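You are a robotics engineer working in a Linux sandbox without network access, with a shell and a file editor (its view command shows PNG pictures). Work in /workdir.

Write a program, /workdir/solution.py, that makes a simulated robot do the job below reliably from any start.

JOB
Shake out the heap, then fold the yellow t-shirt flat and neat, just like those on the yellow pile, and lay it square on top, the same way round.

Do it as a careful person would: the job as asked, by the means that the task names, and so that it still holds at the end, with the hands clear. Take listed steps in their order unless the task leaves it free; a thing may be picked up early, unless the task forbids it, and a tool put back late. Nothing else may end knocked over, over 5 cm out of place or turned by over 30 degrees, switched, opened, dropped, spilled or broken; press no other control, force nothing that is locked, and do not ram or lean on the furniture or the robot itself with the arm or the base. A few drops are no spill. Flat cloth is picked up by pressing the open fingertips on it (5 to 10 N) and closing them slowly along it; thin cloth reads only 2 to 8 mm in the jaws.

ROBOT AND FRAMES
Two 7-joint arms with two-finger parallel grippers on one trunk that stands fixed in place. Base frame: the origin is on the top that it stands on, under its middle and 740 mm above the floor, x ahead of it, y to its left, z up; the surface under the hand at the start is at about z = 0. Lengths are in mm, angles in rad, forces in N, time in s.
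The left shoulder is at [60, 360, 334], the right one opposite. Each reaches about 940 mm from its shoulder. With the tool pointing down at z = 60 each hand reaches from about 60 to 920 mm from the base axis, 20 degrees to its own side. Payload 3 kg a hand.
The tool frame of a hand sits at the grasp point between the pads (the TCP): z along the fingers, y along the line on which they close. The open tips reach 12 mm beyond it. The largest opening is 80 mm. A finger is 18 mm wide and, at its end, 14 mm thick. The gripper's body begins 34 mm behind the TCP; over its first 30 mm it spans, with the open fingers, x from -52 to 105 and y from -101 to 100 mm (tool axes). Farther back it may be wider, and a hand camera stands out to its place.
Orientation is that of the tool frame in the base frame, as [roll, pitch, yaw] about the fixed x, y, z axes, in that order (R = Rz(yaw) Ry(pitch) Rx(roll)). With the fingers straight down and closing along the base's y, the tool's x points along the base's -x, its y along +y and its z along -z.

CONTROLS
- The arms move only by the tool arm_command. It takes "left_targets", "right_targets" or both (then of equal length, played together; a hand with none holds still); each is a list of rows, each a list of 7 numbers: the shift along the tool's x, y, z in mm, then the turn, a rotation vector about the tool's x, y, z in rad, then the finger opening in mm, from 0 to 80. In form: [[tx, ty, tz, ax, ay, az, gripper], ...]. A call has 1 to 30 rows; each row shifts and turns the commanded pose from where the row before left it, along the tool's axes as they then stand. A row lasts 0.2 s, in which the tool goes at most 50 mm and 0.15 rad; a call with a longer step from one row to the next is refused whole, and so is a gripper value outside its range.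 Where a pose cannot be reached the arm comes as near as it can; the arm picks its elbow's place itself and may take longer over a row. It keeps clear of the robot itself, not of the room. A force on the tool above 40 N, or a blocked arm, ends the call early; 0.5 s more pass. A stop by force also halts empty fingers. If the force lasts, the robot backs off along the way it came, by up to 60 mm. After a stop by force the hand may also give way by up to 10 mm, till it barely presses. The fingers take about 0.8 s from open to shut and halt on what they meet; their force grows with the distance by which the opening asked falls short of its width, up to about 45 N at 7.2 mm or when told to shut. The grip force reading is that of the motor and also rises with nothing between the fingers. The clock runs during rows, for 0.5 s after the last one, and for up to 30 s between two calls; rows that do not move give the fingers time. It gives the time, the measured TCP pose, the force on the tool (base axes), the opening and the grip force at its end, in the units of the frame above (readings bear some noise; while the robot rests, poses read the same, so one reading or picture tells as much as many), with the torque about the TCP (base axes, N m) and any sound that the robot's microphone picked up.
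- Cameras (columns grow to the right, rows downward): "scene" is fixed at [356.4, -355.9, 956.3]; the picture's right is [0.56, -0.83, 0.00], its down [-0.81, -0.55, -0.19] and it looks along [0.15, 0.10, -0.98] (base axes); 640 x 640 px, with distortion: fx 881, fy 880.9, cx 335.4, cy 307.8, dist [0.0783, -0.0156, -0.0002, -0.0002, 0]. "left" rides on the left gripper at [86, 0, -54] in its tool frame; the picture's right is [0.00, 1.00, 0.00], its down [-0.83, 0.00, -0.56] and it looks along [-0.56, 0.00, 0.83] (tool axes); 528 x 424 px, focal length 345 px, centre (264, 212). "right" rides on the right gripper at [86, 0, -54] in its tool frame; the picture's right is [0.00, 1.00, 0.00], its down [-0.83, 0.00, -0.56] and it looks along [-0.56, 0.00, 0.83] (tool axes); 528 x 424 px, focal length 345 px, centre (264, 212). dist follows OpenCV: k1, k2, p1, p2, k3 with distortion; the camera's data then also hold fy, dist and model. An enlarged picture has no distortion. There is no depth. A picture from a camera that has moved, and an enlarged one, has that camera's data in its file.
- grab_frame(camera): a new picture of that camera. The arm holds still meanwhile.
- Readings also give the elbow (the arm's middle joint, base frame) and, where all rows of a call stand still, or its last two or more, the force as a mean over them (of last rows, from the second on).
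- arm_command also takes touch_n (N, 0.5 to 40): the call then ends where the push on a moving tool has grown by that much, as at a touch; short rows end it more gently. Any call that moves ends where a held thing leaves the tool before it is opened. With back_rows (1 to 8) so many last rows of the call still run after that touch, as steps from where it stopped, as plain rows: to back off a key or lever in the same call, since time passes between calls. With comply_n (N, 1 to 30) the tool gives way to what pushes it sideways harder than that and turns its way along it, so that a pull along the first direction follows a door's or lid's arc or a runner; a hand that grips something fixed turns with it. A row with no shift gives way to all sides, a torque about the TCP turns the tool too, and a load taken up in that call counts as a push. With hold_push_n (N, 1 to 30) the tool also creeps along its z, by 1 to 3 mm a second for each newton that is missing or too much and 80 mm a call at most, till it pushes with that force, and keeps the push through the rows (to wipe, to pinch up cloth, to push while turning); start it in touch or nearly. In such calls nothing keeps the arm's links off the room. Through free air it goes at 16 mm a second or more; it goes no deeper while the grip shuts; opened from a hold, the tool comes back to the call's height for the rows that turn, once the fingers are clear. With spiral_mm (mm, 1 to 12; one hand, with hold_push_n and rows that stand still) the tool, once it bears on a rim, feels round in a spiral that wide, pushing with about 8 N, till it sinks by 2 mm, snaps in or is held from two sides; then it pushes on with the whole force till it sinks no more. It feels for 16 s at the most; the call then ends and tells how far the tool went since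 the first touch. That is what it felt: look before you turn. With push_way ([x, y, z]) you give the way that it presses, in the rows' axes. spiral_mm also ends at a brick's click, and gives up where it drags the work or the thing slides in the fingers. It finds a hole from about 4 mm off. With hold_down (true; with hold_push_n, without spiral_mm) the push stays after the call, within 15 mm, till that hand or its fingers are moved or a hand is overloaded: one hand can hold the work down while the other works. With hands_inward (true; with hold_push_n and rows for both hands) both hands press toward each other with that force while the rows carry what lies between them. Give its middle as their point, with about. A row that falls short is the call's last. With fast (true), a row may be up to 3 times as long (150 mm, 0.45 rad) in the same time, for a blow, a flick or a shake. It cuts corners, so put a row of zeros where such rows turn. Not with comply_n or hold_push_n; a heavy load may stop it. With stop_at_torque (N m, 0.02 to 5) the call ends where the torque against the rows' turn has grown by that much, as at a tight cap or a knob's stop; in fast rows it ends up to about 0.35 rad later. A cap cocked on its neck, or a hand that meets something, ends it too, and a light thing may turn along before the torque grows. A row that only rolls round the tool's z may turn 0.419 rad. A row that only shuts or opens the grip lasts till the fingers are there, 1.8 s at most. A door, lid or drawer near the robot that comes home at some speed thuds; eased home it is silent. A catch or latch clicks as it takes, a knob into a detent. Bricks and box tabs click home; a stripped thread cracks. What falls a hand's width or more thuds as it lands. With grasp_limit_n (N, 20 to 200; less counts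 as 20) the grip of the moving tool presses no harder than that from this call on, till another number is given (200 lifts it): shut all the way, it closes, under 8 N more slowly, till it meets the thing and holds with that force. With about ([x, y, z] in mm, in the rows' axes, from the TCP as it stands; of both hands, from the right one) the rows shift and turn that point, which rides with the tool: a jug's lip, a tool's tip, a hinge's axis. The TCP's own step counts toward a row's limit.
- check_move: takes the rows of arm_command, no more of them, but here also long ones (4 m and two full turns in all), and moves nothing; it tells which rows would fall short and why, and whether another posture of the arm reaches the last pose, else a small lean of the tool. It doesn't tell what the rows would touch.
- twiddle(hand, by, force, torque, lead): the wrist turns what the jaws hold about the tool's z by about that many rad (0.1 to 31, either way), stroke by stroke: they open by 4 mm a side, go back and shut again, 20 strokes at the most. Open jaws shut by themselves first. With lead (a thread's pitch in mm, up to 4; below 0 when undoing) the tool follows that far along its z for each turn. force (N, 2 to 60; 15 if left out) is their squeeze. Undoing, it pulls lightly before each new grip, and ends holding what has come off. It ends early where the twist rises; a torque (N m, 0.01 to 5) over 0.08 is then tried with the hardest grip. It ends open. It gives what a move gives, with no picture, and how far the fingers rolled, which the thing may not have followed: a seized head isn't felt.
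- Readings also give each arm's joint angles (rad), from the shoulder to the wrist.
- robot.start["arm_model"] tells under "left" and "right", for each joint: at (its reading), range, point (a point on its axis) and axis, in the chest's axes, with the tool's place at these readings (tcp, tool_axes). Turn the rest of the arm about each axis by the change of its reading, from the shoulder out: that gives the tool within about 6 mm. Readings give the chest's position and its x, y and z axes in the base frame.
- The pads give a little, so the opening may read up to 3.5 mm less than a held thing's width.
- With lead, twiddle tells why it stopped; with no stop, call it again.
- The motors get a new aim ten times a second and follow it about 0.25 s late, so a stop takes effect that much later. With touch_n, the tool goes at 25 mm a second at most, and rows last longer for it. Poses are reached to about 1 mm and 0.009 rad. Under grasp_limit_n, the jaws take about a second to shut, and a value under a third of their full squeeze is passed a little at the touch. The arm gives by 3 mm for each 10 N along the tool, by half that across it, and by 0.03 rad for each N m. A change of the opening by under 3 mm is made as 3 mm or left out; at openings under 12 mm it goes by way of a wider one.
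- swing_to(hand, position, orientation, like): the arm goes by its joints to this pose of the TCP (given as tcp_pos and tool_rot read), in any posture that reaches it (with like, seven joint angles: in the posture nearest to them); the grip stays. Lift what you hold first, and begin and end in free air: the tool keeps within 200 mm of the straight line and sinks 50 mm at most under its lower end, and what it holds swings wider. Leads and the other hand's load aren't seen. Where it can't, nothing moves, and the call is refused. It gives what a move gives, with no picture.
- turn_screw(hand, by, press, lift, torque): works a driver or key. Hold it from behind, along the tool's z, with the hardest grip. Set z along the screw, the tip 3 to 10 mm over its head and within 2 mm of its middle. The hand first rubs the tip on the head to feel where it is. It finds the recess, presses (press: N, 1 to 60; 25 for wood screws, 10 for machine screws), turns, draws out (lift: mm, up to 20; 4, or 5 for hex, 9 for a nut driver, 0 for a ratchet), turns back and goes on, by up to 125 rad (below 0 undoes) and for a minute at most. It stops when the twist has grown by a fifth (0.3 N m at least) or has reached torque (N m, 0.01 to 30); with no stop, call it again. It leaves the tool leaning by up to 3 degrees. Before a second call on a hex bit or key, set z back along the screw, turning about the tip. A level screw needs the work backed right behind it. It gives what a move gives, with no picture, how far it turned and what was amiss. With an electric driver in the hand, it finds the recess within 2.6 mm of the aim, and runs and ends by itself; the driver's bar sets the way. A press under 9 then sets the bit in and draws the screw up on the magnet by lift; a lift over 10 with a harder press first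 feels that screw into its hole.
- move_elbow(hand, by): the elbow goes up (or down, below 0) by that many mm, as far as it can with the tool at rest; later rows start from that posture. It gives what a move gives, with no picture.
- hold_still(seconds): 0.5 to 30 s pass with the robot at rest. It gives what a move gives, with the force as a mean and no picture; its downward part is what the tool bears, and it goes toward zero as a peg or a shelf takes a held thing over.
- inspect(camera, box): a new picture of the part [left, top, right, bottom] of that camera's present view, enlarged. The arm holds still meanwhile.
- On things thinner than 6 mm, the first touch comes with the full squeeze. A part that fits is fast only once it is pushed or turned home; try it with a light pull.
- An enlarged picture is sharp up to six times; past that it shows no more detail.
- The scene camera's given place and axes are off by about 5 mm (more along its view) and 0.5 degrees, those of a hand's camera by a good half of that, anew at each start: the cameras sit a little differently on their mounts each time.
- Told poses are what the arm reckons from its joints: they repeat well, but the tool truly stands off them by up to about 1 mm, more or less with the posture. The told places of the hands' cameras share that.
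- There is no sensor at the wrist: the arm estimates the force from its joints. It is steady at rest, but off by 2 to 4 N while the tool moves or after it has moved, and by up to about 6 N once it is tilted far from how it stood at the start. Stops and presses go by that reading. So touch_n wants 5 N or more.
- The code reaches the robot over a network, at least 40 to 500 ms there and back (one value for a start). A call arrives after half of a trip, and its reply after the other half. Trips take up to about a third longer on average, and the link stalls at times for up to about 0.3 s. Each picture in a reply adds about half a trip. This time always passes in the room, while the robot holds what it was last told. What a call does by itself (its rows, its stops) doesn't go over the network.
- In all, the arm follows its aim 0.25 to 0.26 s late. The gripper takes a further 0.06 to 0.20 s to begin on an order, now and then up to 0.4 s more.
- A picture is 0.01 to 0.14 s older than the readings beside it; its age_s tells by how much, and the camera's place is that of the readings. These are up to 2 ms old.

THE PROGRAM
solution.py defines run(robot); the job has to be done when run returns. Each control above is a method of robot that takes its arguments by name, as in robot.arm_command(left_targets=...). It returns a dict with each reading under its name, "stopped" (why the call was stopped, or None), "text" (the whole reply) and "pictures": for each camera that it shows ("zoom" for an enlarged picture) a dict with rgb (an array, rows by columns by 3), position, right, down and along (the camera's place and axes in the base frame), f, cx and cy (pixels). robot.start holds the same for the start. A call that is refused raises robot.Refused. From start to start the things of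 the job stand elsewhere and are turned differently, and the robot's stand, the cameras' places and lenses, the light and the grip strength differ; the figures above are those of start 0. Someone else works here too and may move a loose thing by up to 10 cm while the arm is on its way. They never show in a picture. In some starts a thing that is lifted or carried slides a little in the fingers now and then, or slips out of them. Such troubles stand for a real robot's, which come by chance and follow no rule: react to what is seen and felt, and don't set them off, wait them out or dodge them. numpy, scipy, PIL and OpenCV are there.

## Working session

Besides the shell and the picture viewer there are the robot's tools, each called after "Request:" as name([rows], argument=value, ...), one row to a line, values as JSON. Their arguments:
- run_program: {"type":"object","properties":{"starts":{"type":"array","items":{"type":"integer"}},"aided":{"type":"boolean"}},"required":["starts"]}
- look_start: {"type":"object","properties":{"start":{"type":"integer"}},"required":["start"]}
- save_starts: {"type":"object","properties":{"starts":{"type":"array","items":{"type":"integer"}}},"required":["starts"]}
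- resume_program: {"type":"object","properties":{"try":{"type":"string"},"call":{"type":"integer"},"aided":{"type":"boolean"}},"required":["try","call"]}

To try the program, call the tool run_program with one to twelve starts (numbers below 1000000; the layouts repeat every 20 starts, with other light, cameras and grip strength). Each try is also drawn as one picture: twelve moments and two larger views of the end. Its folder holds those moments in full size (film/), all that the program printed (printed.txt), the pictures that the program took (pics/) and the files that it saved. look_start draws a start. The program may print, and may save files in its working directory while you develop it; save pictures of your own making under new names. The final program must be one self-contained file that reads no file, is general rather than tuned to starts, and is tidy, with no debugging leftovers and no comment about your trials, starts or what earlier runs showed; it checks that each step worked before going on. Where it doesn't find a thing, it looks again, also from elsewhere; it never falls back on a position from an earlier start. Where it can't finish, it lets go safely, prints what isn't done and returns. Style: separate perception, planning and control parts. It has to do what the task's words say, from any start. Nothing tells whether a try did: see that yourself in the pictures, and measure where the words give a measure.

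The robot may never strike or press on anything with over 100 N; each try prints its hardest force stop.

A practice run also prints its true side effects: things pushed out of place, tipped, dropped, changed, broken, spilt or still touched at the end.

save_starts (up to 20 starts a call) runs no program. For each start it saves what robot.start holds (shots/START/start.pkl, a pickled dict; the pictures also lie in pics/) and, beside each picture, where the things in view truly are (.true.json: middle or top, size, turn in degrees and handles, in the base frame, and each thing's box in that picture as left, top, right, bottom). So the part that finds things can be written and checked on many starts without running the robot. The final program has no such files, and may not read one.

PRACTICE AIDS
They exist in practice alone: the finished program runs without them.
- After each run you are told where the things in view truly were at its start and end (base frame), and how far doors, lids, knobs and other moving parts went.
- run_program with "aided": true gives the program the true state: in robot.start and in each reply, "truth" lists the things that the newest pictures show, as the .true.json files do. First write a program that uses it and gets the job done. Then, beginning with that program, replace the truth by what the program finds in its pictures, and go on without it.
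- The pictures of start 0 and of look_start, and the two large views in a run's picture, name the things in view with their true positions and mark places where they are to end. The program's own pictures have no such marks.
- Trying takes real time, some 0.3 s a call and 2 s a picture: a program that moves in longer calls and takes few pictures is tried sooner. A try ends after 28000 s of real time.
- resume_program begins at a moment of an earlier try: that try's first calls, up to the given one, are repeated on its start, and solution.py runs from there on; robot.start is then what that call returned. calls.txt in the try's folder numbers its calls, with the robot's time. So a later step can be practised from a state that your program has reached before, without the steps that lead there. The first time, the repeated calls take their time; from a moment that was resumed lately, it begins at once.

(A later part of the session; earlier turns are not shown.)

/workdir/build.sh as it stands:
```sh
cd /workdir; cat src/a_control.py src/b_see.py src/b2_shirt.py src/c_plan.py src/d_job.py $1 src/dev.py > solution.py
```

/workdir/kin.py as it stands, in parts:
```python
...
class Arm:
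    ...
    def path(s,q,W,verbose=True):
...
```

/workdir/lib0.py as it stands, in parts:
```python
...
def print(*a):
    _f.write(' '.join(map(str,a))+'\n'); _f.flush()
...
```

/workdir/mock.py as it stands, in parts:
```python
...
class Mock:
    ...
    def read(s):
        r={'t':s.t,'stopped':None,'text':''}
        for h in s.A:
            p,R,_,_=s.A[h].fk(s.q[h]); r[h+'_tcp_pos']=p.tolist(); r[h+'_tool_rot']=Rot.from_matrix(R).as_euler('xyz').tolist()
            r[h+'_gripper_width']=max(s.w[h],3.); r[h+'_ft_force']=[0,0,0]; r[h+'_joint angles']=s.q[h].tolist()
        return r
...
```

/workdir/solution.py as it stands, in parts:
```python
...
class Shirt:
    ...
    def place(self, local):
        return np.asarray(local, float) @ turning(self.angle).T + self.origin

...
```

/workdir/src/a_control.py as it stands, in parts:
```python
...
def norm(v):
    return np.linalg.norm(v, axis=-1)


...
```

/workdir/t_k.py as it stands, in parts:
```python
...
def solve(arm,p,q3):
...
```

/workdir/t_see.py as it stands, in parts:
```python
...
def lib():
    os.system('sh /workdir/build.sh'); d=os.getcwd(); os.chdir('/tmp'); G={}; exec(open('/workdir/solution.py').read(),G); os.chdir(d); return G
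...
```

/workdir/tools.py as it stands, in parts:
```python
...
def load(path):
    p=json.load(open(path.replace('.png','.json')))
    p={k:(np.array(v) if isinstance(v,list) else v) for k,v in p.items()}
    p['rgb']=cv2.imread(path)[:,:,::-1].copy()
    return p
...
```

```bash
cd /workdir && cat mock.py t_mock.py kin.py t_see.py surv.py tools.py mont.py
```

```text
"""Kinematics-only stand-in for the robot, to check paths offline."""
import numpy as np,kin,copy
from scipy.spatial.transform import Rotation as Rot
def segd(a,b,c,d):
    s=np.linspace(0,1,9)[:,None]; P=a+(b-a)*s; Q=c+(d-c)*s
    return np.linalg.norm(P[:,None]-Q[None],axis=2).min()
class Mock:
    class Refused(Exception): pass
    def __init__(s,pics=None,verbose=True):
        s.A={'left':kin.L,'right':kin.Rr}; s.q={h:a.q0.copy() for h,a in s.A.items()}; s.w={h:80. for h in s.A}; s.t=0
        s.cmd={h:s.A[h].fk(s.q[h])[:2] for h in s.A}; s.start=s.read(); s.pics=pics; s.verbose=verbose; s.bad=0
    def read(s):
        r={'t':s.t,'stopped':None,'text':''}
        for h in s.A:
            p,R,_,_=s.A[h].fk(s.q[h]); r[h+'_tcp_pos']=p.tolist(); r[h+'_tool_rot']=Rot.from_matrix(R).as_euler('xyz').tolist()
            r[h+'_gripper_width']=max(s.w[h],3.); r[h+'_ft_force']=[0,0,0]; r[h+'_joint angles']=s.q[h].tolist()
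        return r
    def caps(s,h):
        p,R,P,_=s.A[h].fk(s.q[h]); z=R[:,2]
        return [(P[0]*[1,1,0],P[0],80),(P[0],P[3],75),(P[3],P[4],55),(P[4],p-207*z,48),(p-230*z,p-100*z,45),(p-66*z-70*R[:,1],p-66*z+70*R[:,1],34),(p-60*z,p-60*z+85*R[:,0],25)]
    def arm_command(s,left_targets=None,right_targets=None,fast=False,**kw):
        T={h:t for h,t in(('left',left_targets),('right',right_targets)) if t}; n=len(next(iter(T.values()))); assert n<=30
        err={h:0 for h in T}; mar={h:(9,0) for h in T}; gap=(1e9,); own={h:1e9 for h in T}; jump=0
        for i in range(n):
            for h in T:
                r=T[h][i]; k=3 if fast else 1
                assert np.linalg.norm(r[:3])<=50*k and np.linalg.norm(r[3:6])<=.15*k and 0<=r[6]<=80,r
                p,R=s.cmd[h]; p=p+R@r[:3]; R=R@Rot.from_rotvec(r[3:6]).as_matrix(); s.cmd[h]=(p,R); s.w[h]=r[6]
                q0=s.q[h]; s.q[h],ep,er=s.A[h].ik(p,R,s.q[h],25); err[h]=max(err[h],ep,er*200); jump=max(jump,np.abs(s.q[h]-q0).max())
                m=np.minimum(s.q[h]-s.A[h].lim[:,0],s.A[h].lim[:,1]-s.q[h]); mar[h]=min(mar[h],(round(m.min(),2),int(m.argmin())+1))
                C=s.caps(h); own[h]=min(own[h],min(segd(a[0],a[1],b[0],b[1])-a[2]-b[2] for a in C[:2] for b in C[4:]))
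            Cl,Cr=s.caps('left'),s.caps('right')
            gap=min(gap,min((round(segd(a[0],a[1],b[0],b[1])-a[2]-b[2]),i,ia,ib) for ia,a in enumerate(Cl) for ib,b in enumerate(Cr)))
        s.t+=n*.2+.5
        flag=max(err.values())>3 or min(m[0] for m in mar.values())<0.05 or gap[0]<12 or min(own.values())<20
        s.bad+=flag
        if s.verbose or flag: print('BAD ' if flag else '    ','t=%.1f'%s.t,n,{h[0]:(s.cmd[h][0].round().astype(int).tolist(),'err %.0f'%err[h],'mar %.2f j%d'%mar[h],'own %.0f'%own[h],'q3 %.1f'%s.q[h][2]) for h in T},'gap',gap,'jump %.2f'%jump)
        return s.read()
    def grab_frame(s,camera): return {'pictures':{camera:None}}
import numpy as np,cv2,mock,os,sys
os.system('sh build.sh'); os.chdir('/tmp')
G={}; exec(open('/workdir/solution.py').read(),G)
def patch(poly):
    m=np.zeros((940,820),'u1'); cv2.fillPoly(m,[(np.array(poly)-G['MAP_ORIGIN']).astype('i4')],1)
    c=cv2.findContours(m,cv2.RETR_EXTERNAL,cv2.CHAIN_APPROX_NONE)[0][0]; return G['Patch'](c,np.zeros((940,820,3),'u1'))
L=G['LAY']; C=G['Pattern'].CORNERS
side=L.place(np.minimum(C,[999,90])); strip=L.place(np.clip(C,[-9,-90],[999,90])); pack=L.place(np.clip(C,[190,-90],[999,90]))
for diag,pc in (([(175,25),(355,-455),(500,-230),(550,-240),(430,-120)],(250,-575)),([(175,25),(355,-455),(450,-220),(480,-50),(400,-30)],(102,-556))):
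  seq=[[(214,-361),(305,-461),(426,-356),(342,-251)],[(572,-446),(380,-100),(270,-20),(200,-100)],diag,side,strip,pack]
  it=iter(seq); G['cloth_patches']=lambda p,**k:[patch(next(it))]
  P=G['Pile'](patch(np.array(pc)+[(-109,-88),(109,-88),(109,88),(-109,88)]),42.); P.hides=lambda *a:None; G['find_pile']=lambda p:P
  G['_run'](mock.Mock(verbose=len(sys.argv)>1)); print()
import pickle,numpy as np
from scipy.spatial.transform import Rotation as Rot
from lib0 import tool,Rz,Ry,Rx,DOWN
S=pickle.load(open('/workdir/shots/0/start.pkl','rb'))
def rod(a,t):
    K=np.array([[0,-a[2],a[1]],[a[2],0,-a[0]],[-a[1],a[0],0]])
    return np.eye(3)+np.sin(t)*K+(1-np.cos(t))*K@K
class Arm:
    def __init__(s,h):
        m=S['arm_model'][h]; s.q0=np.array(m['at']); s.lim=np.array(m['range'])
        s.pt=np.array(m['point'])+[0,0,333.8]; s.ax=np.array(m['axis']); s.ax/=np.linalg.norm(s.ax,axis=1)[:,None]
        s.tcp=np.array(m['tcp'])+[0,0,333.8]; s.R=np.array(m['tool_axes']).T
    def fk(s,q):
        R=np.eye(3);t=np.zeros(3);P=[];A=[]
        for i in range(7):
            P.append(R@s.pt[i]+t);A.append(R@s.ax[i])
            r=rod(s.ax[i],q[i]-s.q0[i]); t=t+R@(s.pt[i]-r@s.pt[i]); R=R@r
        return R@s.tcp+t,R@s.R,np.array(P),np.array(A)
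    def ik(s,p,R,q,it=40,rest=None):
        q=np.array(q,float)
        for k in range(it):
            pc,Rc,P,A=s.fk(q)
            e=np.r_[(p-pc)/300,Rot.from_matrix(R@Rc.T).as_rotvec()]
            if np.linalg.norm(e)<1e-3 and k>2: break
            J=np.vstack([np.cross(A,pc-P).T/300,A.T])
            Ji=J.T@np.linalg.inv(J@J.T+1e-3*np.eye(6))
            mid=s.lim.mean(1);half=(s.lim[:,1]-s.lim[:,0])/2
            g=-0.3*((q-mid)/half)**9; g[2]-=0.03*q[2]
            dq=Ji@e+(np.eye(7)-Ji@J)@g*(k<it-10)
            dq*=min(1,0.3/np.abs(dq).max())
            q=np.clip(q+dq,s.lim[:,0],s.lim[:,1])
        return q,np.linalg.norm(e[:3])*300,np.linalg.norm(e[3:])
    def path(s,q,W,verbose=True):
        for p,R in W:
            p=np.array(p,float);p0,R0,_,_=s.fk(q);rv=Rot.from_matrix(R0.T@R).as_rotvec()
            n=int(max(np.linalg.norm(p-p0)/45,np.linalg.norm(rv)/.14))+1;worst=0;mm=9
            for i in range(1,n+1):
                q,ep,er=s.ik(p0+(p-p0)*i/n,R0@Rot.from_rotvec(rv*i/n).as_matrix(),q,20); worst=max(worst,ep,er*300)
                mm=min(mm,np.minimum(q-s.lim[:,0],s.lim[:,1]-q).min())
            if verbose: print(p,'err %.0f margin %.2f'%(worst,mm),q.round(2),'elbow',s.fk(q)[2][3].round(),'wrist',s.fk(q)[2][4].round())
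        return q
L=Arm('left');Rr=Arm('right')
if __name__=='__main__':
    print(L.fk([0.934, -0.972, -0.593, 2.618, 0.145, 1.051, -1.143])[0], '[379.9, 200.2, 449.5]')
    print(Rr.fk([-0.834, -1.115, 1.21, 3.03, 1.157, 1.161, -0.719])[0],'[324.7, -349.4, 167.6]')
    L.path(L.q0,[([420,-50,400],tool(-45)),([315,-345,200],tool(-60)),([315,-345,10],tool(-60)),([340,-200,620],tool(-60,-20)),([340,-200,720],tool(-60,-70))])
    Rr.path(Rr.q0,[([400,-600,400],tool(0)),([400,-450,400],tool(90,-60)),([350,-200,380],tool(90,-90)),([350,-200,720],tool(60,-70)),([350,-200,150],tool(70,-70))])
import os,sys,numpy as np,cv2,tools
def lib():
    os.system('sh /workdir/build.sh'); d=os.getcwd(); os.chdir('/tmp'); G={}; exec(open('/workdir/solution.py').read(),G); os.chdir(d); return G
if __name__=='__main__':
  G=lib(); ims=[]
  for f in ['runs/003_start1/pics/004_right.png','runs/003_start1/pics/006_right.png','runs/007_start0/pics/057_right.png','runs/006_start2/pics/024_left.png','runs/006_start1/pics/010_right.png','runs/007_start0/pics/041_right.png']:
    p=tools.load(f); v=G['plan_view'](p,4); m=G['yellow'](v)|G['red'](v); o=v.copy(); o[m]=o[m]//2+[0,0,120]
    for P in G['cloth_patches'](p): cv2.polylines(o,[(P.outline-G['MAP_ORIGIN']).astype('i4')],True,(255,0,0),2)
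    ims.append(cv2.resize(o.transpose(1,0,2)[::-1,::-1],None,fx=.6,fy=.6))
  tools.save('view/a.png',np.vstack([np.hstack(ims[:3]),np.hstack(ims[3:])]))
"""montage of plan views of the right camera's pictures: surv.py run cols scale last starts..."""
import sys,glob,numpy as np,cv2,tools
def views(d):
    return [f for f in sorted(glob.glob(d+'/pics/*_right.png')) if '/000_' not in f]
def pv(f,s,z=3,box=(0,720,-740,100)):
    p=tools.load(f); im,_=tools.ortho(p,*box,z,s)
    im=np.clip(im*(200./max(np.percentile(im[...,0],97),1)),0,255).astype('u1')
    im=tools.grid(im,box[1],box[3],s,100) if s<1.6 else im
    q=f.split('/'); cv2.putText(im,q[1].split('start')[-1]+':'+q[-1][:3],(3,im.shape[0]-6),0,0.5,(255,0,255),2)
    return im
def sheet(rows,out='view/a.png'):
    n=max(len(r) for r in rows); z=np.zeros_like([r for r in rows if r][0][0])
    tools.save(out,np.vstack([np.hstack(r+[z]*(n-len(r))) for r in rows]))
if __name__=='__main__':
    run,s,first=sys.argv[1],float(sys.argv[2]),int(sys.argv[3])
    sheet([[pv(f,s) for f in [g for g in views(f'runs/{run}_start{k}') if tools.load(g)['along'][2]<-0.95][first:]] for k in sys.argv[4:]])
import pickle,cv2,json,numpy as np
def load(path):
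    p=json.load(open(path.replace('.png','.json')))
    p={k:(np.array(v) if isinstance(v,list) else v) for k,v in p.items()}
    p['rgb']=cv2.imread(path)[:,:,::-1].copy()
    return p
def project(p,P):
    d=np.asarray(P,float)-p['position']
    z=d@p['along']; x=d@p['right']/z; y=d@p['down']/z
    if 'dist' in p:
        k1,k2,p1,p2,k3=p['dist']; r2=x*x+y*y
        s=1+k1*r2+k2*r2*r2+k3*r2**3
        x,y=x*s+2*p1*x*y+p2*(r2+2*x*x), y*s+p1*(r2+2*y*y)+2*p2*x*y
        z=np.where(r2>1,-1,z)
    return p['cx']+p['f']*x, p['cy']+p.get('fy',p['f'])*y, z
def ortho(p,x0=-100,x1=800,y0=-850,y1=450,z=0,s=1.0):
    xs=np.arange(x1,x0,-s); ys=np.arange(y1,y0,-s)
    X,Y=np.meshgrid(xs,ys,indexing='ij')
    u,v,d=project(p,np.dstack([X,Y,np.full_like(X,z)]))
    h,w=p['rgb'].shape[:2]
    ok=(d>0)&(u>=0)&(u<w-1)&(v>=0)&(v<h-1)
    im=cv2.remap(p['rgb'],u.astype('f4'),v.astype('f4'),cv2.INTER_LINEAR)
    im[~ok]=0
    return im,ok
def grid(im,x1=800,y1=450,s=1.0,step=100):
    im=im.copy();h,w=im.shape[:2]
    for x in range(-1000,1500,step):
        r=int((x1-x)/s)
        if 0<=r<h: cv2.line(im,(0,r),(w,r),(255,255,255),1) if False else None; cv2.putText(im,str(x),(2,r+4),0,0.45,(255,80,80),1)
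        for y in range(-1500,1500,step):
            c=int((y1-y)/s)
            if 0<=r<h and 0<=c<w: cv2.drawMarker(im,(c,r),(255,80,80),cv2.MARKER_CROSS,7,1)
    for y in range(-1500,1500,step):
        c=int((y1-y)/s)
        if 0<=c<w: cv2.putText(im,str(y),(c-15,12),0,0.45,(255,80,80),1)
    return im
def save(n,im): cv2.imwrite(n,im[:,:,::-1])
import sys,glob,cv2,numpy as np,os
def tile(files,cols,size,out,gain=1.25):
    ims=[]
    for f in files:
        im=cv2.imread(f); h,w=im.shape[:2]; k=min(size[0]/w,size[1]/h)
        im=cv2.resize(im,(int(w*k),int(h*k)),interpolation=cv2.INTER_AREA if k<1 else cv2.INTER_CUBIC)
        t=np.zeros((size[1],size[0],3),'u1'); t[:im.shape[0],:im.shape[1]]=np.clip(im*gain,0,255)
        p=f.split('/'); cv2.putText(t,(p[1].split('start')[-1] if len(p)>2 else '')+':'+p[-1][:-4],(3,15),0,0.5,(255,0,255),1 if size[0]<300 else 2)
        ims.append(t)
    while len(ims)%cols: ims.append(np.zeros_like(ims[0]))
    cv2.imwrite(out,np.vstack([np.hstack(ims[i:i+cols]) for i in range(0,len(ims),cols)]))
if __name__=='__main__':
    cols=int(sys.argv[1]); s=[int(x) for x in sys.argv[2].split('x')]; s=s*2 if len(s)==1 else s
    files=[f for f in sys.argv[3:] if '/000_' not in f]
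    tile(files,cols,s,'view/a.png'); print(len(files))
```

```bash
cd /workdir && python - <<'E'
s=open('mock.py').read()
s=s.replace("r[h+'_joint angles']=s.q[h].tolist()","r[h+'_joint angles']=s.q[h].tolist(); r[h+'_elbow']=s.A[h].fk(s.q[h])[2][3].tolist()")
s+='''    def swing_to(s,hand,position,orientation,like):
        R=Rot.from_euler('xyz',orientation).as_matrix(); q,ep,er=s.A[hand].ik(np.array(position),R,like,60)
        print('   SWING',hand,s.q[hand].round(2),'->',q.round(2)); s.q[hand]=q; s.cmd[hand]=(np.array(position),R); s.t+=2
        return s.read()
'''
open('mock.py','w').write(s)
E
cat > t_mock.py <<'E'
import numpy as np,cv2,mock,os,sys,time
os.system('sh build.sh'); os.chdir('/tmp')
G={}; exec(open('/workdir/solution.py').read(),G)
def patch(poly):
    m=np.zeros((940,820),'u1'); cv2.fillPoly(m,[(np.array(poly)-G['MAP_ORIGIN']).astype('i4')],1)
    c=cv2.findContours(m,cv2.RETR_EXTERNAL,cv2.CHAIN_APPROX_NONE)[0][0]; return G['Patch'](c,np.zeros((940,820,3),'u1'))
L=G['LAY']; C=G['Pattern'].CORNERS
side=L.place(np.minimum(C,[999,90])); strip=L.place(np.clip(C,[-9,-90],[999,90])); pack=L.place(np.clip(C,[190,-90],[999,90]))
D=G['Shirt'](None,(0,0),61); D.origin=np.array([357,-455])-D.place((0,-150))
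diag=D.place([(0,-150),(233,-152),(220,-192),(309,-247),(405,-50),(392,0),(405,50),(309,247)])
print(diag.round())
for pc in ((250,-575),(102,-556)):
  seq=[[(214,-361),(305,-461),(426,-356),(342,-251)],[(572,-446),(380,-100),(270,-20),(200,-100)],diag,side,side,strip,pack,pack]
  it=iter(seq); G['cloth_patches']=lambda p,**k:[patch(next(it))]
  P=G['Pile'](patch(np.array(pc)+[(-109,-88),(109,-88),(109,88),(-109,88)]),42.); P.hides=lambda *a:None; G['find_pile']=lambda p:P
  G['note']=lambda *a:print(' '.join(G['_f'](x) for x in a)) if len(sys.argv)>1 or not a[0].startswith('  plan') else None
  t=time.time(); M=mock.Mock(verbose=len(sys.argv)>1); G['_run'](M); print('time',M.t,time.time()-t)
E
python t_mock.py 2>&1 | cut -c1-260 | tail -80
```

```text
[[ 357. -455.]
 [ 472. -252.]
 [ 500. -283.]
 [ 592. -232.]
 [ 466.  -52.]
 [ 416.  -39.]
 [ 378.   -4.]
 [ 160.    8.]]
variant 2
pile [250 -575] 0.00 [176 218]
   SWING right [-0.34 -0.16  0.52  1.76  0.19  2.1   0.2 ] -> [ 0.11 -0.14  0.11  1.76  0.15  2.09  0.25]
look heap area 22395 red 0
grips {right:[406 -354 14.30 -5.26 0.00 0.00]} 1.87
look cone area 38799 red 0
length 522 [572 -446] [270 -20]
grips {left:[272 -40 14.30 -84 0.00 0.00] right:[559 -430 15.17 -52 -6.00 0.00]} 23
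look diag area 95784 red 0
diag fit [225 -382] 61 0.99 guess [226 -383] 61 third [591 -232]
grips {left:[484 -104 15.90 24 -12.00 0.00] right:[359 -431 16.48 -111 -18.00 0.00]} 110
line {left:79 right:-56} 353
BAD  t=50.7 17 {'l': ([325, 9, 530], 'err 0', 'mar 0.00 j7', 'own 262', 'q3 0.9'), 'r': ([523, -284, 530], 'err 0', 'mar 0.21 j4', 'own 138', 'q3 0.7')} gap (119, 0, 4, 2) jump 0.81
   SWING left [-0.49 -0.5   0.66  2.23  0.31  1.33 -0.49] -> [ 0.3  -0.38 -0.    2.24 -0.    1.28 -0.22]
look line area 100978 red 0
fit [440 -359] 124 0.99 face up True
grips {left:[308 0.11 14.30 -56 0.00 0.00] right:[507 -294 14.30 -56 0.00 0.00]} 4.67
line {left:-56 right:-56} 355
look line area 100978 red 0
fit [440 -359] 124 0.99 face up False
near edge [90 90 90 90 79]
grips {left:[465 18.59 15.17 -26 -6.00 0.00] right:[544 -270 14.30 -56 0.00 0.00]} 52
look strip area 68574 red 0
strip [[-90 90] [-90 90] [-91 90] [-90 90] [-79 79]] -0.41 405
grips {left:[494 -303 16.48 -116 -18.00 0.00] right:[372 -388 15.90 34 12.00 0.00]} 66
BAD  t=105.3 14 {'l': ([298, -13, 32], 'err 0', 'mar 0.49 j4', 'own 264', 'q3 0.1'), 'r': ([174, -95, 32], 'err 0', 'mar 0.14 j4', 'own 87', 'q3 0.4')} gap (-8, 12, 2, 4) jump 0.21
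BAD  t=106.4 3 {'l': ([298, -13, 117], 'err 0', 'mar 0.43 j4', 'own 264', 'q3 -0.0'), 'r': ([174, -95, 117], 'err 0', 'mar 0.16 j4', 'own 135', 'q3 0.5')} gap (-7, 0, 2, 4) jump 0.22
look packet area 34218 red 0
packet 215 181
grips {right:[326 -189 15.17 34 6.00 0.00]} 3.55
BAD  t=128.2 19 {'r': ([420, -350, 32], 'err 58', 'mar 0.00 j7', 'own 209', 'q3 0.9')} gap (233, 2, 5, 5) jump 0.79
   SWING right [-1.49  0.47  2.    1.77 -0.08  2.08  0.64] -> [ 0.11 -0.14  0.11  1.76  0.15  2.09  0.25]
look carried area 34218 red 0
time 135.6 18.163108348846436
variant 2
pile [102 -556] 0.00 [176 218]
   SWING right [-0.34 -0.16  0.52  1.76  0.19  2.1   0.2 ] -> [ 0.11 -0.14  0.11  1.76  0.15  2.09  0.25]
look heap area 22395 red 0
grips {right:[406 -354 14.30 -5.26 0.00 0.00]} 1.87
look cone area 38799 red 0
length 522 [572 -446] [270 -20]
grips {left:[272 -40 14.30 -84 0.00 0.00] right:[559 -430 15.17 -52 -6.00 0.00]} 23
look diag area 95784 red 0
diag fit [225 -382] 61 0.99 guess [226 -383] 61 third [591 -232]
grips {left:[482 -106 17.24 -141 36 0.00] right:[357 -437 17.24 -111 36 0.00]} 98
line {left:-86 right:-56} 353
look line area 100978 red 0
fit [440 -359] 124 0.99 face up True
grips {left:[308 0.11 14.30 -56 0.00 0.00] right:[507 -294 14.30 -56 0.00 0.00]} 4.67
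line {left:-56 right:-56} 355
look line area 100978 red 0
fit [440 -359] 124 0.99 face up False
near edge [90 90 90 90 79]
grips {left:[465 18.59 15.17 -26 -6.00 0.00] right:[544 -270 14.30 -56 0.00 0.00]} 52
look strip area 68574 red 0
strip [[-90 90] [-90 90] [-91 90] [-90 90] [-79 79]] -0.41 405
grips {left:[494 -303 16.48 -116 -18.00 0.00] right:[372 -388 15.90 34 12.00 0.00]} 66
BAD  t=103.5 14 {'l': ([298, -13, 32], 'err 0', 'mar 0.49 j4', 'own 264', 'q3 0.1'), 'r': ([174, -95, 32], 'err 0', 'mar 0.14 j4', 'own 87', 'q3 0.4')} gap (-8, 12, 2, 4) jump 0.21
BAD  t=104.6 3 {'l': ([298, -13, 117], 'err 0', 'mar 0.43 j4', 'own 264', 'q3 -0.0'), 'r': ([174, -95, 117], 'err 0', 'mar 0.16 j4', 'own 135', 'q3 0.5')} gap (-7, 0, 2, 4) jump 0.22
look packet area 34218 red 0
packet 215 181
grips {right:[326 -189 15.17 34 6.00 0.00]} 3.55
BAD  t=126.4 19 {'r': ([420, -350, 32], 'err 58', 'mar 0.00 j7', 'own 209', 'q3 0.9')} gap (233, 2, 5, 5) jump 0.79
   SWING right [-1.49  0.47  2.    1.77 -0.08  2.08  0.64] -> [ 0.11 -0.14  0.11  1.76  0.15  2.09  0.25]
look carried area 34218 red 0
time 133.79999999999998 13.82869267463684
```

```bash
cd /workdir && cat > /tmp/t1.py <<'E'
import sys; sys.path.insert(0,'/workdir')
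import numpy as np,kin
from t_see import lib
G=lib(); A=kin.Rr
print(A.lim.round(2))
def ik(p,R,q,q3):
    q=np.array(q,float); q[2]=q3; idx=[0,1,3,4,5,6]
    from scipy.spatial.transform import Rotation as Rot
    for k in range(200):
        pc,Rc,P,Ax=A.fk(q); e=np.r_[(p-pc)/300,Rot.from_matrix(R@Rc.T).as_rotvec()]
        J=np.vstack([np.cross(Ax,pc-P).T/300,Ax.T])[:,idx]
        d=np.linalg.solve(J.T@J+1e-3*np.eye(6),J.T@e); q[idx]+=d*min(1,.2/abs(d).max())
    return q,np.linalg.norm(e),P[3]
for z in (15,120,260):
 for pitch,roll in ((0,0),(0,15),(0,-15)):
  for q3 in (-1.2,-.8,-.4,0,.4,.8,1.2):
    p=G['pose']((326,-189),z,-146,pitch,roll)
    q,e,el=ik(p[:3],G['tool_axes'](p),[0.54-q3,0,0,2.5,0,.7,3.0],q3)
    if z==15 or pitch==roll==0: print(z,pitch,roll,q.round(2),round(e,3),el.round())
E
python /tmp/t1.py
```

```text
[[-2.86  2.86]
 [-1.73  1.73]
 [-2.86  2.86]
 [ 0.1   3.04]
 [-2.86  2.86]
 [-0.58  3.12]
 [-3.65  2.08]]
15 0 0 [ 2.37  1.36 -1.2   2.77  1.84  1.24  2.14] 0.012 [-124.  -90.  340.]
15 0 0 [ 1.73  0.52 -0.8   2.74  1.52  0.37  2.03] 0.0 [  86. -146.  579.]
15 0 0 [ 1.28  0.38 -0.4   2.76  1.36  0.15  2.09] 0.0 [ 145. -190.  599.]
15 0 0 [ 0.57  0.3   0.    2.91  0.   -0.07  3.12] 0.0 [ 206. -266.  611.]
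15 0 0 [-0.13  0.38  0.4   2.76 -1.36  0.15  4.15] 0.0 [ 250. -353.  599.]
15 0 0 [-0.58  0.52  0.8   2.74 -1.52  0.37  4.21] 0.0 [ 266. -425.  579.]
15 0 0 [-1.22  1.36  1.2   2.77 -1.84  1.24  4.1 ] 0.012 [ 229. -640.  340.]
15 0 15 [ 1.85  0.28 -1.2   2.97 -0.55  0.06  3.76] 0.148 [  92. -221.  627.]
15 0 15 [ 1.46  0.41 -0.8   2.89 -0.54 -0.03  3.79] 0.027 [ 146. -197.  604.]
15 0 15 [ 0.91  0.32 -0.4   2.78 -1.21  0.15  4.28] 0.0 [ 191. -245.  610.]
15 0 15 [ 0.48  0.3   0.    2.75 -1.36  0.27  4.37] 0.0 [ 213. -281.  611.]
15 0 15 [ 0.05  0.33  0.4   2.74 -1.45  0.39  4.41] 0.0 [ 232. -319.  608.]
15 0 15 [-0.38  0.45  0.8   2.74 -1.55  0.57  4.43] 0.0 [ 256. -375.  594.]
15 0 15 [-0.91  1.    1.2   2.75 -1.78  1.16  4.37] 0.0 [ 294. -536.  478.]
15 0 -15 [ 2.05  1.   -1.2   2.75  1.76  1.16  1.88] 0.0 [ -1. -74. 479.]
15 0 -15 [ 1.52  0.45 -0.8   2.74  1.53  0.57  1.83] 0.0 [ 128. -175.  594.]
15 0 -15 [ 1.09  0.33 -0.4   2.74  1.42  0.39  1.86] 0.0 [ 169. -221.  608.]
15 0 -15 [0.66 0.3  0.   2.75 1.31 0.27 1.91] 0.0 [ 195. -254.  612.]
15 0 -15 [0.23 0.32 0.4  2.78 1.15 0.15 2.01] 0.0 [ 219. -290.  610.]
15 0 -15 [-0.3   0.39  0.8   2.88  0.6   0.    2.41] 0.034 [ 246. -365.  602.]
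15 0 -15 [-0.74  0.26  1.2   2.97  0.44  0.1   2.56] 0.148 [ 197. -390.  629.]
120 0 0 [ 1.54 -0.38 -1.2   2.93 -0.82  0.5   3.68] 0.0 [ 135. -452.  638.]
120 0 0 [ 1.23 -0.25 -0.8   2.97 -0.49  0.39  3.45] 0.0 [ 108. -401.  654.]
120 0 0 [ 0.9  -0.21 -0.4   2.98 -0.23  0.36  3.27] 0.0 [  91. -372.  659.]
120 0 0 [ 0.57 -0.2   0.    2.99 -0.    0.35  3.12] 0.0 [  77. -349.  660.]
120 0 0 [ 0.24 -0.21  0.4   2.98  0.23  0.36  2.96] 0.0 [  62. -327.  659.]
120 0 0 [-0.09 -0.25  0.8   2.97  0.49  0.39  2.79] 0.0 [  42. -299.  654.]
120 0 0 [-0.4  -0.38  1.2   2.93  0.82  0.5   2.56] 0.0 [   7. -254.  638.]
260 0 0 [ 1.96 -1.84 -1.2   2.74 -1.3   1.96  4.14] 0.087 [ 230. -639.  340.]
260 0 0 [ 1.34 -0.88 -0.8   2.84 -0.67  1.11  3.65] 0.0 [  70. -576.  579.]
260 0 0 [ 0.94 -0.7  -0.4   2.87 -0.31  0.96  3.36] 0.0 [   1. -496.  625.]
260 0 0 [ 0.57 -0.65  0.    2.88 -0.    0.92  3.12] 0.0 [ -47. -429.  635.]
260 0 0 [ 0.2  -0.7   0.4   2.87  0.31  0.96  2.88] 0.0 [ -89. -357.  625.]
260 0 0 [-0.2  -0.88  0.8   2.84  0.67  1.11  2.59] 0.0 [-132. -261.  579.]
260 0 0 [-0.82 -1.84  1.2   2.74  1.3   1.96  2.1 ] 0.087 [-124.  -90.  341.]
```

```bash
cd /workdir && python -c "
import pickle,numpy as np
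for k in (0,7):
  S=pickle.load(open(f'shots/{k}/start.pkl','rb'))
  for h in ('left','right'):
    m=S['arm_model'][h]; print(h,np.round(m['at'],2).tolist(),np.round(m['range'],2).tolist()); print(np.round(m['axis'],2).tolist())
"; grep -rhi "joint\|out of reach" runs/*/log.txt | cut -c1-300 | sort | uniq | head -20; ls runs | tr '\n' ' '
```

```text
left [0.59, 0.56, 0.01, 1.42, -0.01, 1.16, 0.61] [[-2.86, 2.86], [-1.73, 1.73], [-2.86, 2.86], [0.1, 3.04], [-2.86, 2.86], [-0.58, 3.12], [-3.65, 2.08]]
[[0.0, 0.0, -1.0], [0.56, 0.83, 0.0], [-0.44, 0.3, -0.84], [0.57, 0.82, -0.01], [-0.75, 0.52, 0.4], [0.57, 0.82, -0.0], [0.0, 0.0, 1.0]]
right [-0.62, -0.42, 0.03, 2.67, 0.02, 0.89, -0.6] [[-2.86, 2.86], [-1.73, 1.73], [-2.86, 2.86], [0.1, 3.04], [-2.86, 2.86], [-0.58, 3.12], [-3.65, 2.08]]
[[0.0, 0.0, 1.0], [0.58, 0.81, 0.0], [-0.33, 0.24, 0.91], [0.56, 0.83, -0.01], [0.64, -0.44, -0.63], [0.56, 0.83, 0.0], [0.0, 0.0, -1.0]]
left [0.64, 0.08, 0.08, 2.07, -0.01, 0.99, 0.72] [[-2.86, 2.86], [-1.73, 1.73], [-2.86, 2.86], [0.1, 3.04], [-2.86, 2.86], [-0.58, 3.12], [-3.65, 2.08]]
[[0.0, 0.0, -1.0], [0.6, 0.8, 0.0], [-0.06, 0.05, -1.0], [0.66, 0.75, -0.01], [-0.63, 0.55, 0.54], [0.66, 0.75, 0.0], [-0.0, -0.0, 1.0]]
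right [-0.18, -0.72, -0.0, 2.64, -0.01, 1.23, -0.19] [[-2.86, 2.86], [-1.73, 1.73], [-2.86, 2.86], [0.1, 3.04], [-2.86, 2.86], [-0.58, 3.12], [-3.65, 2.08]]
[[0.0, 0.0, 1.0], [0.18, 0.98, 0.0], [-0.65, 0.12, 0.75], [0.18, 0.98, 0.0], [0.92, -0.17, -0.34], [0.18, 0.98, -0.0], [-0.0, -0.0, -1.0]]
 #21 t=38.4/52  l[124 -124 149] w80.0 F[0, 0, 0] q3=0.5 r[328 -414 180] w80.0 F[2, -1, -1] q3=1.1  left hand out of reach, approached as far as the arm can: row 1 (row 1: the arm would meet the other arm; short by 31.0 mm and 0.0 rad)
 #22 t=62.9/483  l[287 -82 322] w40.2 F[-2, 0, 0] q3=-1.0 r[538 -390 334] w39.8 F[1, 2, 0] q3=-0.3  left hand out of reach, approached as far as the arm can: row 5 (row 5: the arm would meet the other arm; short by 11.0 mm and 0.0 rad)
 #22 t=63.5/488  l[481 61 331] w40.0 F[-1, 0, -1] q3=-1.2 r[249 -35 339] w39.8 F[-1, 1, 0] q3=0.9  left hand out of reach, approached as far as the arm can: row 8 (row 8: the arm would meet the other arm; short by 24.0 mm and 0.175 rad)
 #22 t=66.0/529  l[476 86 342] w39.9 F[1, 3, 2] q3=-1.2 r[274 -47 360] w39.9 F[-1, -1, 0] q3=0.9  left hand out of reach, approached as far as the arm can: row 7 (row 7: the arm would meet the other arm; short by 22.0 mm and 0.157 rad)
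 #23 t=42.2/56  l[399 300 420] w80.0 F[0, 0, 0] q3=-0.2 r[429 -241 500] w80.0 F[1, -1, -1] q3=1.1  left hand out of reach, approached as far as the arm can: row 1
 #23 t=56.4/588  l[474 90 340] w40.1 F[-2, 0, -1] q3=-1.2 r[291 -57 368] w40.1 F[1, 1, 0] q3=0.9 stopped in row 8 (left hand): the arm was blocked (arm near the other arm); the commanded pose is now the meas left hand out of reach, approached as far as the arm can: row 8 (row 8: the arm would meet t
 #23 t=72.1/602  l[474 22 319] w40.0 F[-1, -1, -1] q3=-1.3 r[236 -17.90 320] w40.0 F[0, 1, 0] q3=0.1  left hand out of reach, approached as far as the arm can: row 9 (row 9: the arm would meet the other arm; short by 23.0 mm and 0.157 rad)
 #24 t=43.9/58  l[399 300 420] w80.0 F[0, 0, 0] q3=-0.2 r[428 -241 500] w80.0 F[0, -1, 0] q3=0.8  right hand out of reach, approached as far as the arm can: row 1
 #25 t=48.4/64  l[454 -243 315] w80.0 F[1, -1, 1] q3=0.9 r[342 -406 300] w80.0 F[2, 0, -2] q3=0.2  left hand out of reach, approached as far as the arm can: row 8 (row 8: the arm would meet the other arm; short by 79.0 mm and 0.244 rad)
 #26 t=51.4/68  l[460 -285 209] w80.0 F[1, 0, 0] q3=0.8 r[339 -406 180] w80.0 F[1, 0, 0] q3=-0.8  left hand out of reach, approached as far as the arm can: row 2 (row 2: the arm would meet the other arm; short by 25.0 mm and 0.035 rad)
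 #27 t=52.7/70  l[426 -246 212] w80.0 F[1, 0, 0] q3=0.9 r[323 -382 187] w80.0 F[2, -1, -1] q3=-1.1  right hand out of reach, approached as far as the arm can: row 1 (row 1: the arm would meet the robot's body; short by 33.0 mm and 0.0 rad)
 #28 t=53.7/71  l[392 -202 194] w80.0 F[0, 0, 0] q3=0.9 r[323 -382 187] w80.0 F[2, -1, -1] q3=-1.1  right hand out of reach, approached as far as the arm can: row 1 (row 1: the arm would meet the robot's body; short by 66.0 mm and 0.0 rad)
 #29 t=54.8/72  l[366 -168 216] w80.0 F[2, 1, 0] q3=1.0 r[323 -382 187] w80.0 F[2, -1, -1] q3=-1.1  right hand out of reach, approached as far as the arm can: row 1 (row 1: the arm would meet the robot's body; short by 69.0 mm and 0.0 rad)
 #30 t=79.5/611  l[505 -168 302] w40.1 F[-1, 0, -1] q3=0.8 r[338 -428 300] w40.1 F[0, -1, 0] q3=0.5  left hand out of reach, approached as far as the arm can: row 6 (row 6: the arm would meet the other arm; short by 12.0 mm and 0.035 rad)
 #30 t=80.0/747  l[392 -78 305] w40.0 F[2, -1, 0] q3=-1.5 r[579 -440 301] w39.6 F[1, 0, -1] q3=1.4  left hand out of reach, approached as far as the arm can: row 6 (row 6: the arm would meet the other arm; short by 21.0 mm and 0.017 rad)
 #31 t=81.7/749  l[392 -77 395] w40.0 F[1, -1, 0] q3=-1.3 r[579 -439 400] w39.6 F[1, -1, -2] q3=1.2  left hand out of reach, approached as far as the arm can: row 4 (row 4: the arm would meet the other arm; short by 11.0 mm and 0.0 rad)
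 #38 t=103.7/969  l[418 -120 306] w40.2 F[-1, -2, 1] q3=-1.6 r[200 -15.50 300] w40.2 F[0, 0, 1] q3=1.1  left hand out of reach, approached as far as the arm can: row 8 (row 8: joint 1 at its end (1 is at the shoulder); short by 27.0 mm and 0.157 rad)
 #38 t=104.7/1006  l[465 35 322] w39.9 F[-2, -1, 1] q3=-1.2 r[226 -15.10 320] w39.9 F[1, 0, 2] q3=-0.1  left hand out of reach, approached as far as the arm can: row 9 (row 9: the arm would meet the other arm; short by 34.0 mm and 0.244 rad)
 #47 t=139.2/1112  l[360 -65 643] w2.2 F[-1, -1, -2] q3=-1.7 r[514 -294 556] w3.3 F[0, 0, -1] q3=-0.9  left hand out of reach, approached as far as the arm can: row 22 (row 22: joint 1 at its end (1 is at the shoulder); short by 12.0 mm and 0.035 rad)
 #48 t=140.9/1138  l[360 -64 646] w40.3 F[0, 0, 0] q3=-1.6 r[514 -295 596] w40.3 F[0, 1, -2] q3=-0.9  left hand out of reach, approached as far as the arm can: row 2 (row 2: joint 1 at its end (1 is at the shoulder); short by 36.0 mm and 0.0 rad)
002_start1 003_start1 004_start1 005_start1 005_start2 006_start0 006_start1 006_start2 006_start3 007_start0 008_start0 008_start1 008_start10 008_start11 008_start2 008_start3 008_start4 008_start5 008_start6 008_start7 008_start8 008_start9 009_start1 009_start10 009_start12 009_start13 009_start14 009_start15 009_start16 009_start17 009_start18 009_start19 009_start5 009_start7 010_start13 011_start13 012_start13 013_start0 014_start0 014_start1 014_start2 014_start3 
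```

```bash
cd /workdir && grep -rh "joint 7" runs/*/log.txt runs/*/printed.txt runs/*/calls.txt 2>/dev/null | cut -c1-260 | head; ls x; head -c 1500 runs/009_start13/calls.txt; ls runs/009_start13 | head -20; grep -n "164\|153\|150" src_v2/*.py | head
```

```text
carry1.py
carry2.py
carry3.py
elbow.py
probe.py
1 1.0 s arm_command
2 2.8 s arm_command
3 2.9 s grab_frame
4 6.2 s arm_command
5 6.3 s grab_frame
6 9.4 s arm_command
7 11.0 s arm_command
8 13.4 s arm_command
9 18.1 s arm_command
10 22.3 s arm_command
11 24.1 s arm_command
12 26.0 s arm_command
13 26.1 s grab_frame
14 29.9 s arm_command
15 31.6 s arm_command
16 33.6 s arm_command
17 38.6 s arm_command
18 43.3 s arm_command
19 45.1 s arm_command
20 47.1 s arm_command
21 47.1 s grab_frame
22 51.6 s arm_command
23 53.2 s arm_command
24 54.8 s arm_command
25 61.1 s arm_command
26 65.5 s arm_command
27 67.3 s arm_command
28 69.1 s arm_command
29 69.2 s grab_frame
30 72.0 s arm_command
31 73.6 s arm_command
32 84.2 s arm_command
33 88.2 s arm_command
34 92.0 s arm_command
35 95.6 s arm_command
36 98.1 s arm_command
37 98.2 s grab_frame
38 104.7 s arm_command
39 106.1 s arm_command
40 108.7 s arm_command
41 108.8 s grab_frame
42 112.5 s arm_command
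43 114.1 s arm_command
44 120.3 s arm_command
45 124.9 s arm_command
46 129.4 s arm_command
47 131.2 s arm_command
48 133.1 s arm_command
49 133.2 s grab_frame
50 137.2 s arm_command
51 138.8 s arm_command
52 140.2 s arm_command
53 146.8 s arm_command
54 151.1 s arm_command
55 154.9 s arm_command
56 157.2 s arm_command
57 159.3 s arm_command
58 159.4 s grab_frame
59 165.3 s arm_command
60 166.9 s arm_command
61 177.5 s arm_command
62 183.8 s arm_command
63 187.4 s arm_command
64 187.5 s grab_frame
65 187.6 s grab_frame
66 191.5 s arm_command
67 198.5 s arm_command
68 202.1 s arm_commandcalls.txt
film
film.png
log.txt
pics
printed.txt
solution.py
src_v2/b2_shirt.py:19:    HEM, ARMPIT, CUFF, TIP, NECK = (np.array(p, float) for p in ((0, 150), (233, 152), (220, 192), (309, 247), (405, 50)))
src_v2/b2_shirt.py:65:        votes, *edges = np.histogram2d(*(patch.rim[j] - points[i] - patch.centre).T, bins=150, range=[(-450, 450)] * 2)
src_v2/c_plan.py:87:                if abs(yaw - bearing) < 153:
src_v2/d_job.py:88:        top = pair(150, 420)
src_v2/d_job.py:130:        for a in np.radians([25, 50, 75, 100, 125, 150, 168, 180]):
src_v2/d_job.py:179:                over(25, length - 15, -80, lean), over(70, 0.78 * length, -76, lean, speed=150), over(0.65 * length, 0.6 * length, -58, lean, speed=150),
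src_v2/d_job.py:180:                over(0.9 * length, 0.33 * length, -45, speed=150), over(length + 5, 22, -43, speed=100)]
src_v2/d_job.py:186:        arms.follow(dict(right=here, open=20), dict(right=moved(here, *(w * 50), 45), speed=150), dict(right=moved(here, *(w * 70), 150)))
src_v2/dev.py:30:        note('EXC',_tb.format_exc()[-600:]); print('EXC',repr(e)[:150])
```

```bash
cd /workdir && cat x/probe.py | head -40; cat runs/013_start0/log.txt | cut -c1-200 | head -40; grep -rh "joint [0-9] at" runs/*/log.txt | grep -o "joint [0-9] at its end" | sort | uniq -c
```

```text
def run(robot):
    import re, pickle
    job = Job(robot); arms, plan = job.arms, job.plan
    arms.follow(dict({h: moved(arms.pose(h), z=max(0, 370 - arms.pose(h)[2])) for h in HANDS}, speed=500))
    arms.follow(dict(left=pose((480, 150), 380, -50), right=pose((480, -330), 380, 20), speed=400))
    r = arms.readings
    rng = np.random.default_rng(int(abs(robot.start['left_tcp_pos'][0]) * 1000))
    def rows(ps):
        out = []
        for a, b in zip(ps, ps[1:]):
            A = tool_axes(a)
            out.append([*(A.T @ (b[:3] - a[:3])).tolist(), *Rotation.from_matrix(A.T @ tool_axes(b)).as_rotvec().tolist(), 40])
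        return out
    data = []; t0 = _t.time()
    while _t.time() - t0 < 420:
        bear, rad, phi = rng.uniform(-10, 70), rng.uniform(280, 480), rng.uniform(15, 110)
        xy = SHOULDER['right'][:2] + rad * direction(bear); z = rng.uniform(20, 250)
        par = rng.random() < .6
        R = pose(xy, z, phi + rng.normal(0, 25) if par else rng.uniform(-90, 150), *rng.uniform(-30, 30, 2))
        L = pose(xy, z, phi - 180 + rng.normal(0, 25) if par else rng.uniform(-180, 40), *rng.uniform(-30, 30, 2))
        ds = np.arange(330, 69, -10.)
        Ls = [moved(L, *(d * direction(phi))) for d in ds]
        if not (np.linalg.norm(wrist_centre('right', R) - SHOULDER['right']) > 290 and all(in_reach('left', p) for p in Ls)): continue
        l0, r0 = arms.pose('left'), arms.pose('right')
        try:
            c = robot._r.check_move(left_targets=rows([l0, (l0 + Ls[0]) / 2] + Ls), right_targets=rows([r0, (r0 + R) / 2] + [R] * len(Ls)))
        except robot.Refused as e:
            note('REF', str(e)[:100]); continue
        data.append((R, L, phi, c['text']))
    pickle.dump((r['left_joint angles'], r['right_joint angles'], arms.poses(), data), open('probe.pkl', 'wb'))
    note(len(data))
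 #1 t=1.4/1  l[645 -43 370] w80.0 F[2, 0, 0] q3=0.0 r[381 -573 370] w80.0 F[1, -1, -1] q3=0.0 
E lift t 1.40 l [645 -43 370] q[0.59, 0.53, 0.02, 1.23, -0.01, 1.39, 0.61] e[250 230 566] r [381 -573 370] q[-0.61, -0.53, 0.02, 2.5, 0.01, 1.18, -0.6] e[-12.00 -308 648]
 #2 t=2.8/3  l[584 43 382] w80.0 F[1, 1, 0] q3=0.0 r[393 -490 403] w80.0 F[1, -1, -1] q3=0.2 
E park1 t 2.80 l [584 43 382] q[0.53, 0.17, 0.02, 1.72, -0.0, 1.25, 0.42] e[175 291 632] r [393 -490 403] q[-0.54, -0.56, 0.16, 2.4, 0.02, 1.42, -0.41] e[-17.00 -299 646]
 #3 t=4.0/5  l[522 128 395] w80.0 F[0, 0, 0] q3=-0.0 r[406 -406 434] w80.0 F[0, -1, 0] q3=0.3 
E park2 t 4.00 l [522 128 395] q[0.48, -0.13, -0.01, 2.06, -0.0, 1.21, 0.2] e[95 343 658] r [406 -406 434] q[-0.49, -0.49, 0.3, 2.24, 0.08, 1.67, -0.25] e[1.00 -300 650]
 #4 t=5.1/6  l[462 214 407] w80.0 F[2, -1, -1] q3=-0.1 r[418 -324 468] w80.0 F[0, -1, -2] q3=0.4 
E park3 t 5.10 l [462 214 407] q[0.44, -0.41, -0.08, 2.3, -0.03, 1.25, -0.02] e[15.10 387 656] r [418 -324 468] q[-0.44, -0.36, 0.43, 2.02, 0.12, 1.9, -0.06] e[36 -311 656]
 #5 t=6.3/9  l[400 299 420] w80.0 F[1, 0, -1] q3=-0.2 r[430 -240 499] w80.0 F[2, -1, -1] q3=0.6 
E park4 t 6.30 l [400 299 420] q[0.42, -0.7, -0.19, 2.47, -0.12, 1.36, -0.23] e[-62 431 629] r [430 -240 499] q[-0.39, -0.17, 0.56, 1.77, 0.19, 2.1, 0.18] e[91 -325 657]
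 #6 t=9.1/11  l[401 300 420] w80.0 F[1, 0, 0] q3=-0.2 r[431 -240 500] w80.0 F[1, -1, -1] q3=0.6 
E still t 9.10 l [401 300 420] q[0.42, -0.69, -0.19, 2.47, -0.12, 1.36, -0.23] e[-61 431 629] r [431 -240 500] q[-0.39, -0.17, 0.56, 1.76, 0.19, 2.1, 0.18] e[92 -326 657]
 #7 t=10.1/12  l[401 300 420] w80.0 F[1, 0, 0] q3=-0.2 r[431 -240 500] w80.0 F[1, -1, -1] q3=0.6  left hand out of reach, approached as far as the arm can: row 1
E up left t 10.10 l [401 300 420] q[0.42, -0.69, -0.19, 2.47, -0.12, 1.36, -0.23] e[-61 431 629] r [431 -240 500] q[-0.39, -0.17, 0.56, 1.76, 0.19, 2.1, 0.18] e[92 -326 657]
t: 10.1 | left_tcp_pos: [400.6, 299.9, 419.6] | left_tool_rot: [-3.138, -0.002, 2.614] | left_ft_force: [1.1, 0.0, -0.2] | left_wrist_torque: [0.09, 0.23, -0.
 #8 t=11.2/14  l[401 300 420] w80.0 F[1, 0, 0] q3=-0.2 r[431 -240 500] w80.0 F[2, -1, -1] q3=0.6  right hand out of reach, approached as far as the arm can: row 1
E up right t 11.20 l [401 300 420] q[0.42, -0.69, -0.19, 2.47, -0.12, 1.36, -0.23] e[-61 431 629] r [431 -240 500] q[-0.39, -0.17, 0.56, 1.76, 0.19, 2.1, 0.18] e[92 -326 657]
t: 11.2 | left_tcp_pos: [400.6, 299.9, 419.6] | left_tool_rot: [-3.138, -0.002, 2.614] | left_ft_force: [1.0, 0.3, -0.4] | left_wrist_torque: [0.06, 0.22, -0.
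 #9 t=14.0/17  l[400 301 420] w80.0 F[1, 0, 0] q3=-0.2 r[431 -240 500] w80.0 F[1, -1, -1] q3=0.6 
E still t 14.00 l [400 301 420] q[0.42, -0.7, -0.19, 2.47, -0.12, 1.36, -0.23] e[-62 431 629] r [431 -240 500] q[-0.39, -0.17, 0.56, 1.76, 0.19, 2.1, 0.18] e[92 -326 657]
 #10 t=15.7/19  r[340 -130 642] w80.0 F[0, 0, 0] q3=0.4 
E hang t 15.70 l [400 301 419] q[0.42, -0.7, -0.19, 2.47, -0.12, 1.36, -0.23] e[-62 431 629] r [340 -130 642] q[-0.15, -0.71, 0.45, 1.86, 0.36, 1.76, -0.29] e[-82 -302 622]
 #11 t=17.1/21  r[260 -30 529] w80.0 F[1, -1, 0] q3=0.7 
E cone t 17.10 l [400 301 420] q[0.42, -0.7, -0.19, 2.47, -0.12, 1.36, -0.23] e[-62 431 628] r [260 -30 529] q[-0.1, -0.8, 0.7, 2.05, 0.48, 1.74, -0.09] e[-116 -288 599]
 #12 t=19.2/24  r[560 -430 140] w80.0 F[0, 0, -1] q3=0.6 
E cone t 19.20 l [399 301 420] q[0.41, -0.7, -0.19, 2.47, -0.12, 1.36, -0.23] e[-63 431 628] r [560 -430 140] q[-0.76, 0.24, 0.6, 2.38, -0.25, 0.58, 0.03] e[195 -424 624]
 #13 t=21.0/26  r[431 -240 501] w80.0 F[1, -2, -1] q3=0.8 
E survey t 21 l [399 301 420] q[0.41, -0.7, -0.19, 2.47, -0.12, 1.36, -0.23] e[-62 431 628] r [431 -240 501] q[-0.65, -0.21, 0.78, 1.76, 0.22, 2.11, 0.14] e[89 -309 655]
 #14 t=24.1/31  l[399 301 420] w80.0 F[2, 0, 1] q3=-0.2 r[430 -240 500] w80.0 F[2, -1, -1] q3=-0.4 
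E swing right t 24 l [399 301 420] q[0.41, -0.7, -0.19, 2.47, -0.12, 1.36, -0.23] e[-63 431 628] r [430 -240 500] q[0.67, -0.15, -0.4, 1.77, 0.12, 2.08, 0.32] e[101 -368 658]
 #15 t=25.0/33  l[400 300 420] w80.0 F[2, 0, 1] q3=-0.2 r[430 -240 500] w80.0 F[2, -1, -1] q3=-0.4 
E swing left t 25 l [400 300 420] q[0.42, -0.7, -0.19, 2.47, -0.12, 1.36, -0.23] e[-62 431 629] r [430 -240 500] q[0.67, -0.15, -0.4, 1.77, 0.12, 2.08, 0.32] e[101 -369 658]
 #16 t=27.2/36  l[272 -19.70 300] w80.0 F[0, 0, 0] q3=0.3 r[475 -310 300] w80.0 F[2, -1, -1] q3=-0.3 
E over t 27 l [272 -19.70 300] q[0.76, -0.31, 0.29, 2.48, 0.1, 0.97, 0.02] e[28 358 659] r [475 -310 300] q[0.39, -0.36, -0.26, 2.53, -0.11, 0.97, 1.16] e[33 -394 658]
 #17 t=28.6/38  l[272 -20 121] w80.0 F[2, 0, 2] q3=0.3 r[477 -312 119] w80.0 F[2, 0, -2] q3=-0.3 
E down t 29 l [272 -20 121] q[0.72, 0.1, 0.33, 2.61, -0.07, 0.44, 0.16] e[124 269 641] r [477 -312 119] q[0.4, 0.06, -0.27, 2.66, 0.04, 0.42, 1.04] e[160 -342 644]
 #18 t=30.5/41  l[280 -13.80 519] w80.0 F[1, -1, 1] q3=0.2 r[483 -305 520] w80.0 F[2, 0, -1] q3=-0.2 
E top t 30 l [280 -13.80 519] q[0.74, -0.4, 0.24, 1.99, 0.09, 1.53, -0.0] e[10.90 379 656] r [483 -305 520] q[0.44, -0.42, -0.24, 2.0, -0.1, 1.54, 1.18] e[19.20 -401 655]
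 #19 t=32.1/42  l[455 84 379] w80.0 F[0, 0, 0] q3=0.0 r[536 -268 380] w80.0 F[1, -2, -1] q3=-0.2 
E start t 32 l [455 84 379] q[0.59, -0.23, 0.02, 2.2, 0.01, 1.18, -0.36] e[66 354 661] r [536 -268 380] q[0.44, -0.22, -0.23, 2.19, -0.06, 1.18, 1.19] e[75 -374 660]
      3 joint 1 at its end
      2 joint 2 at its end
```

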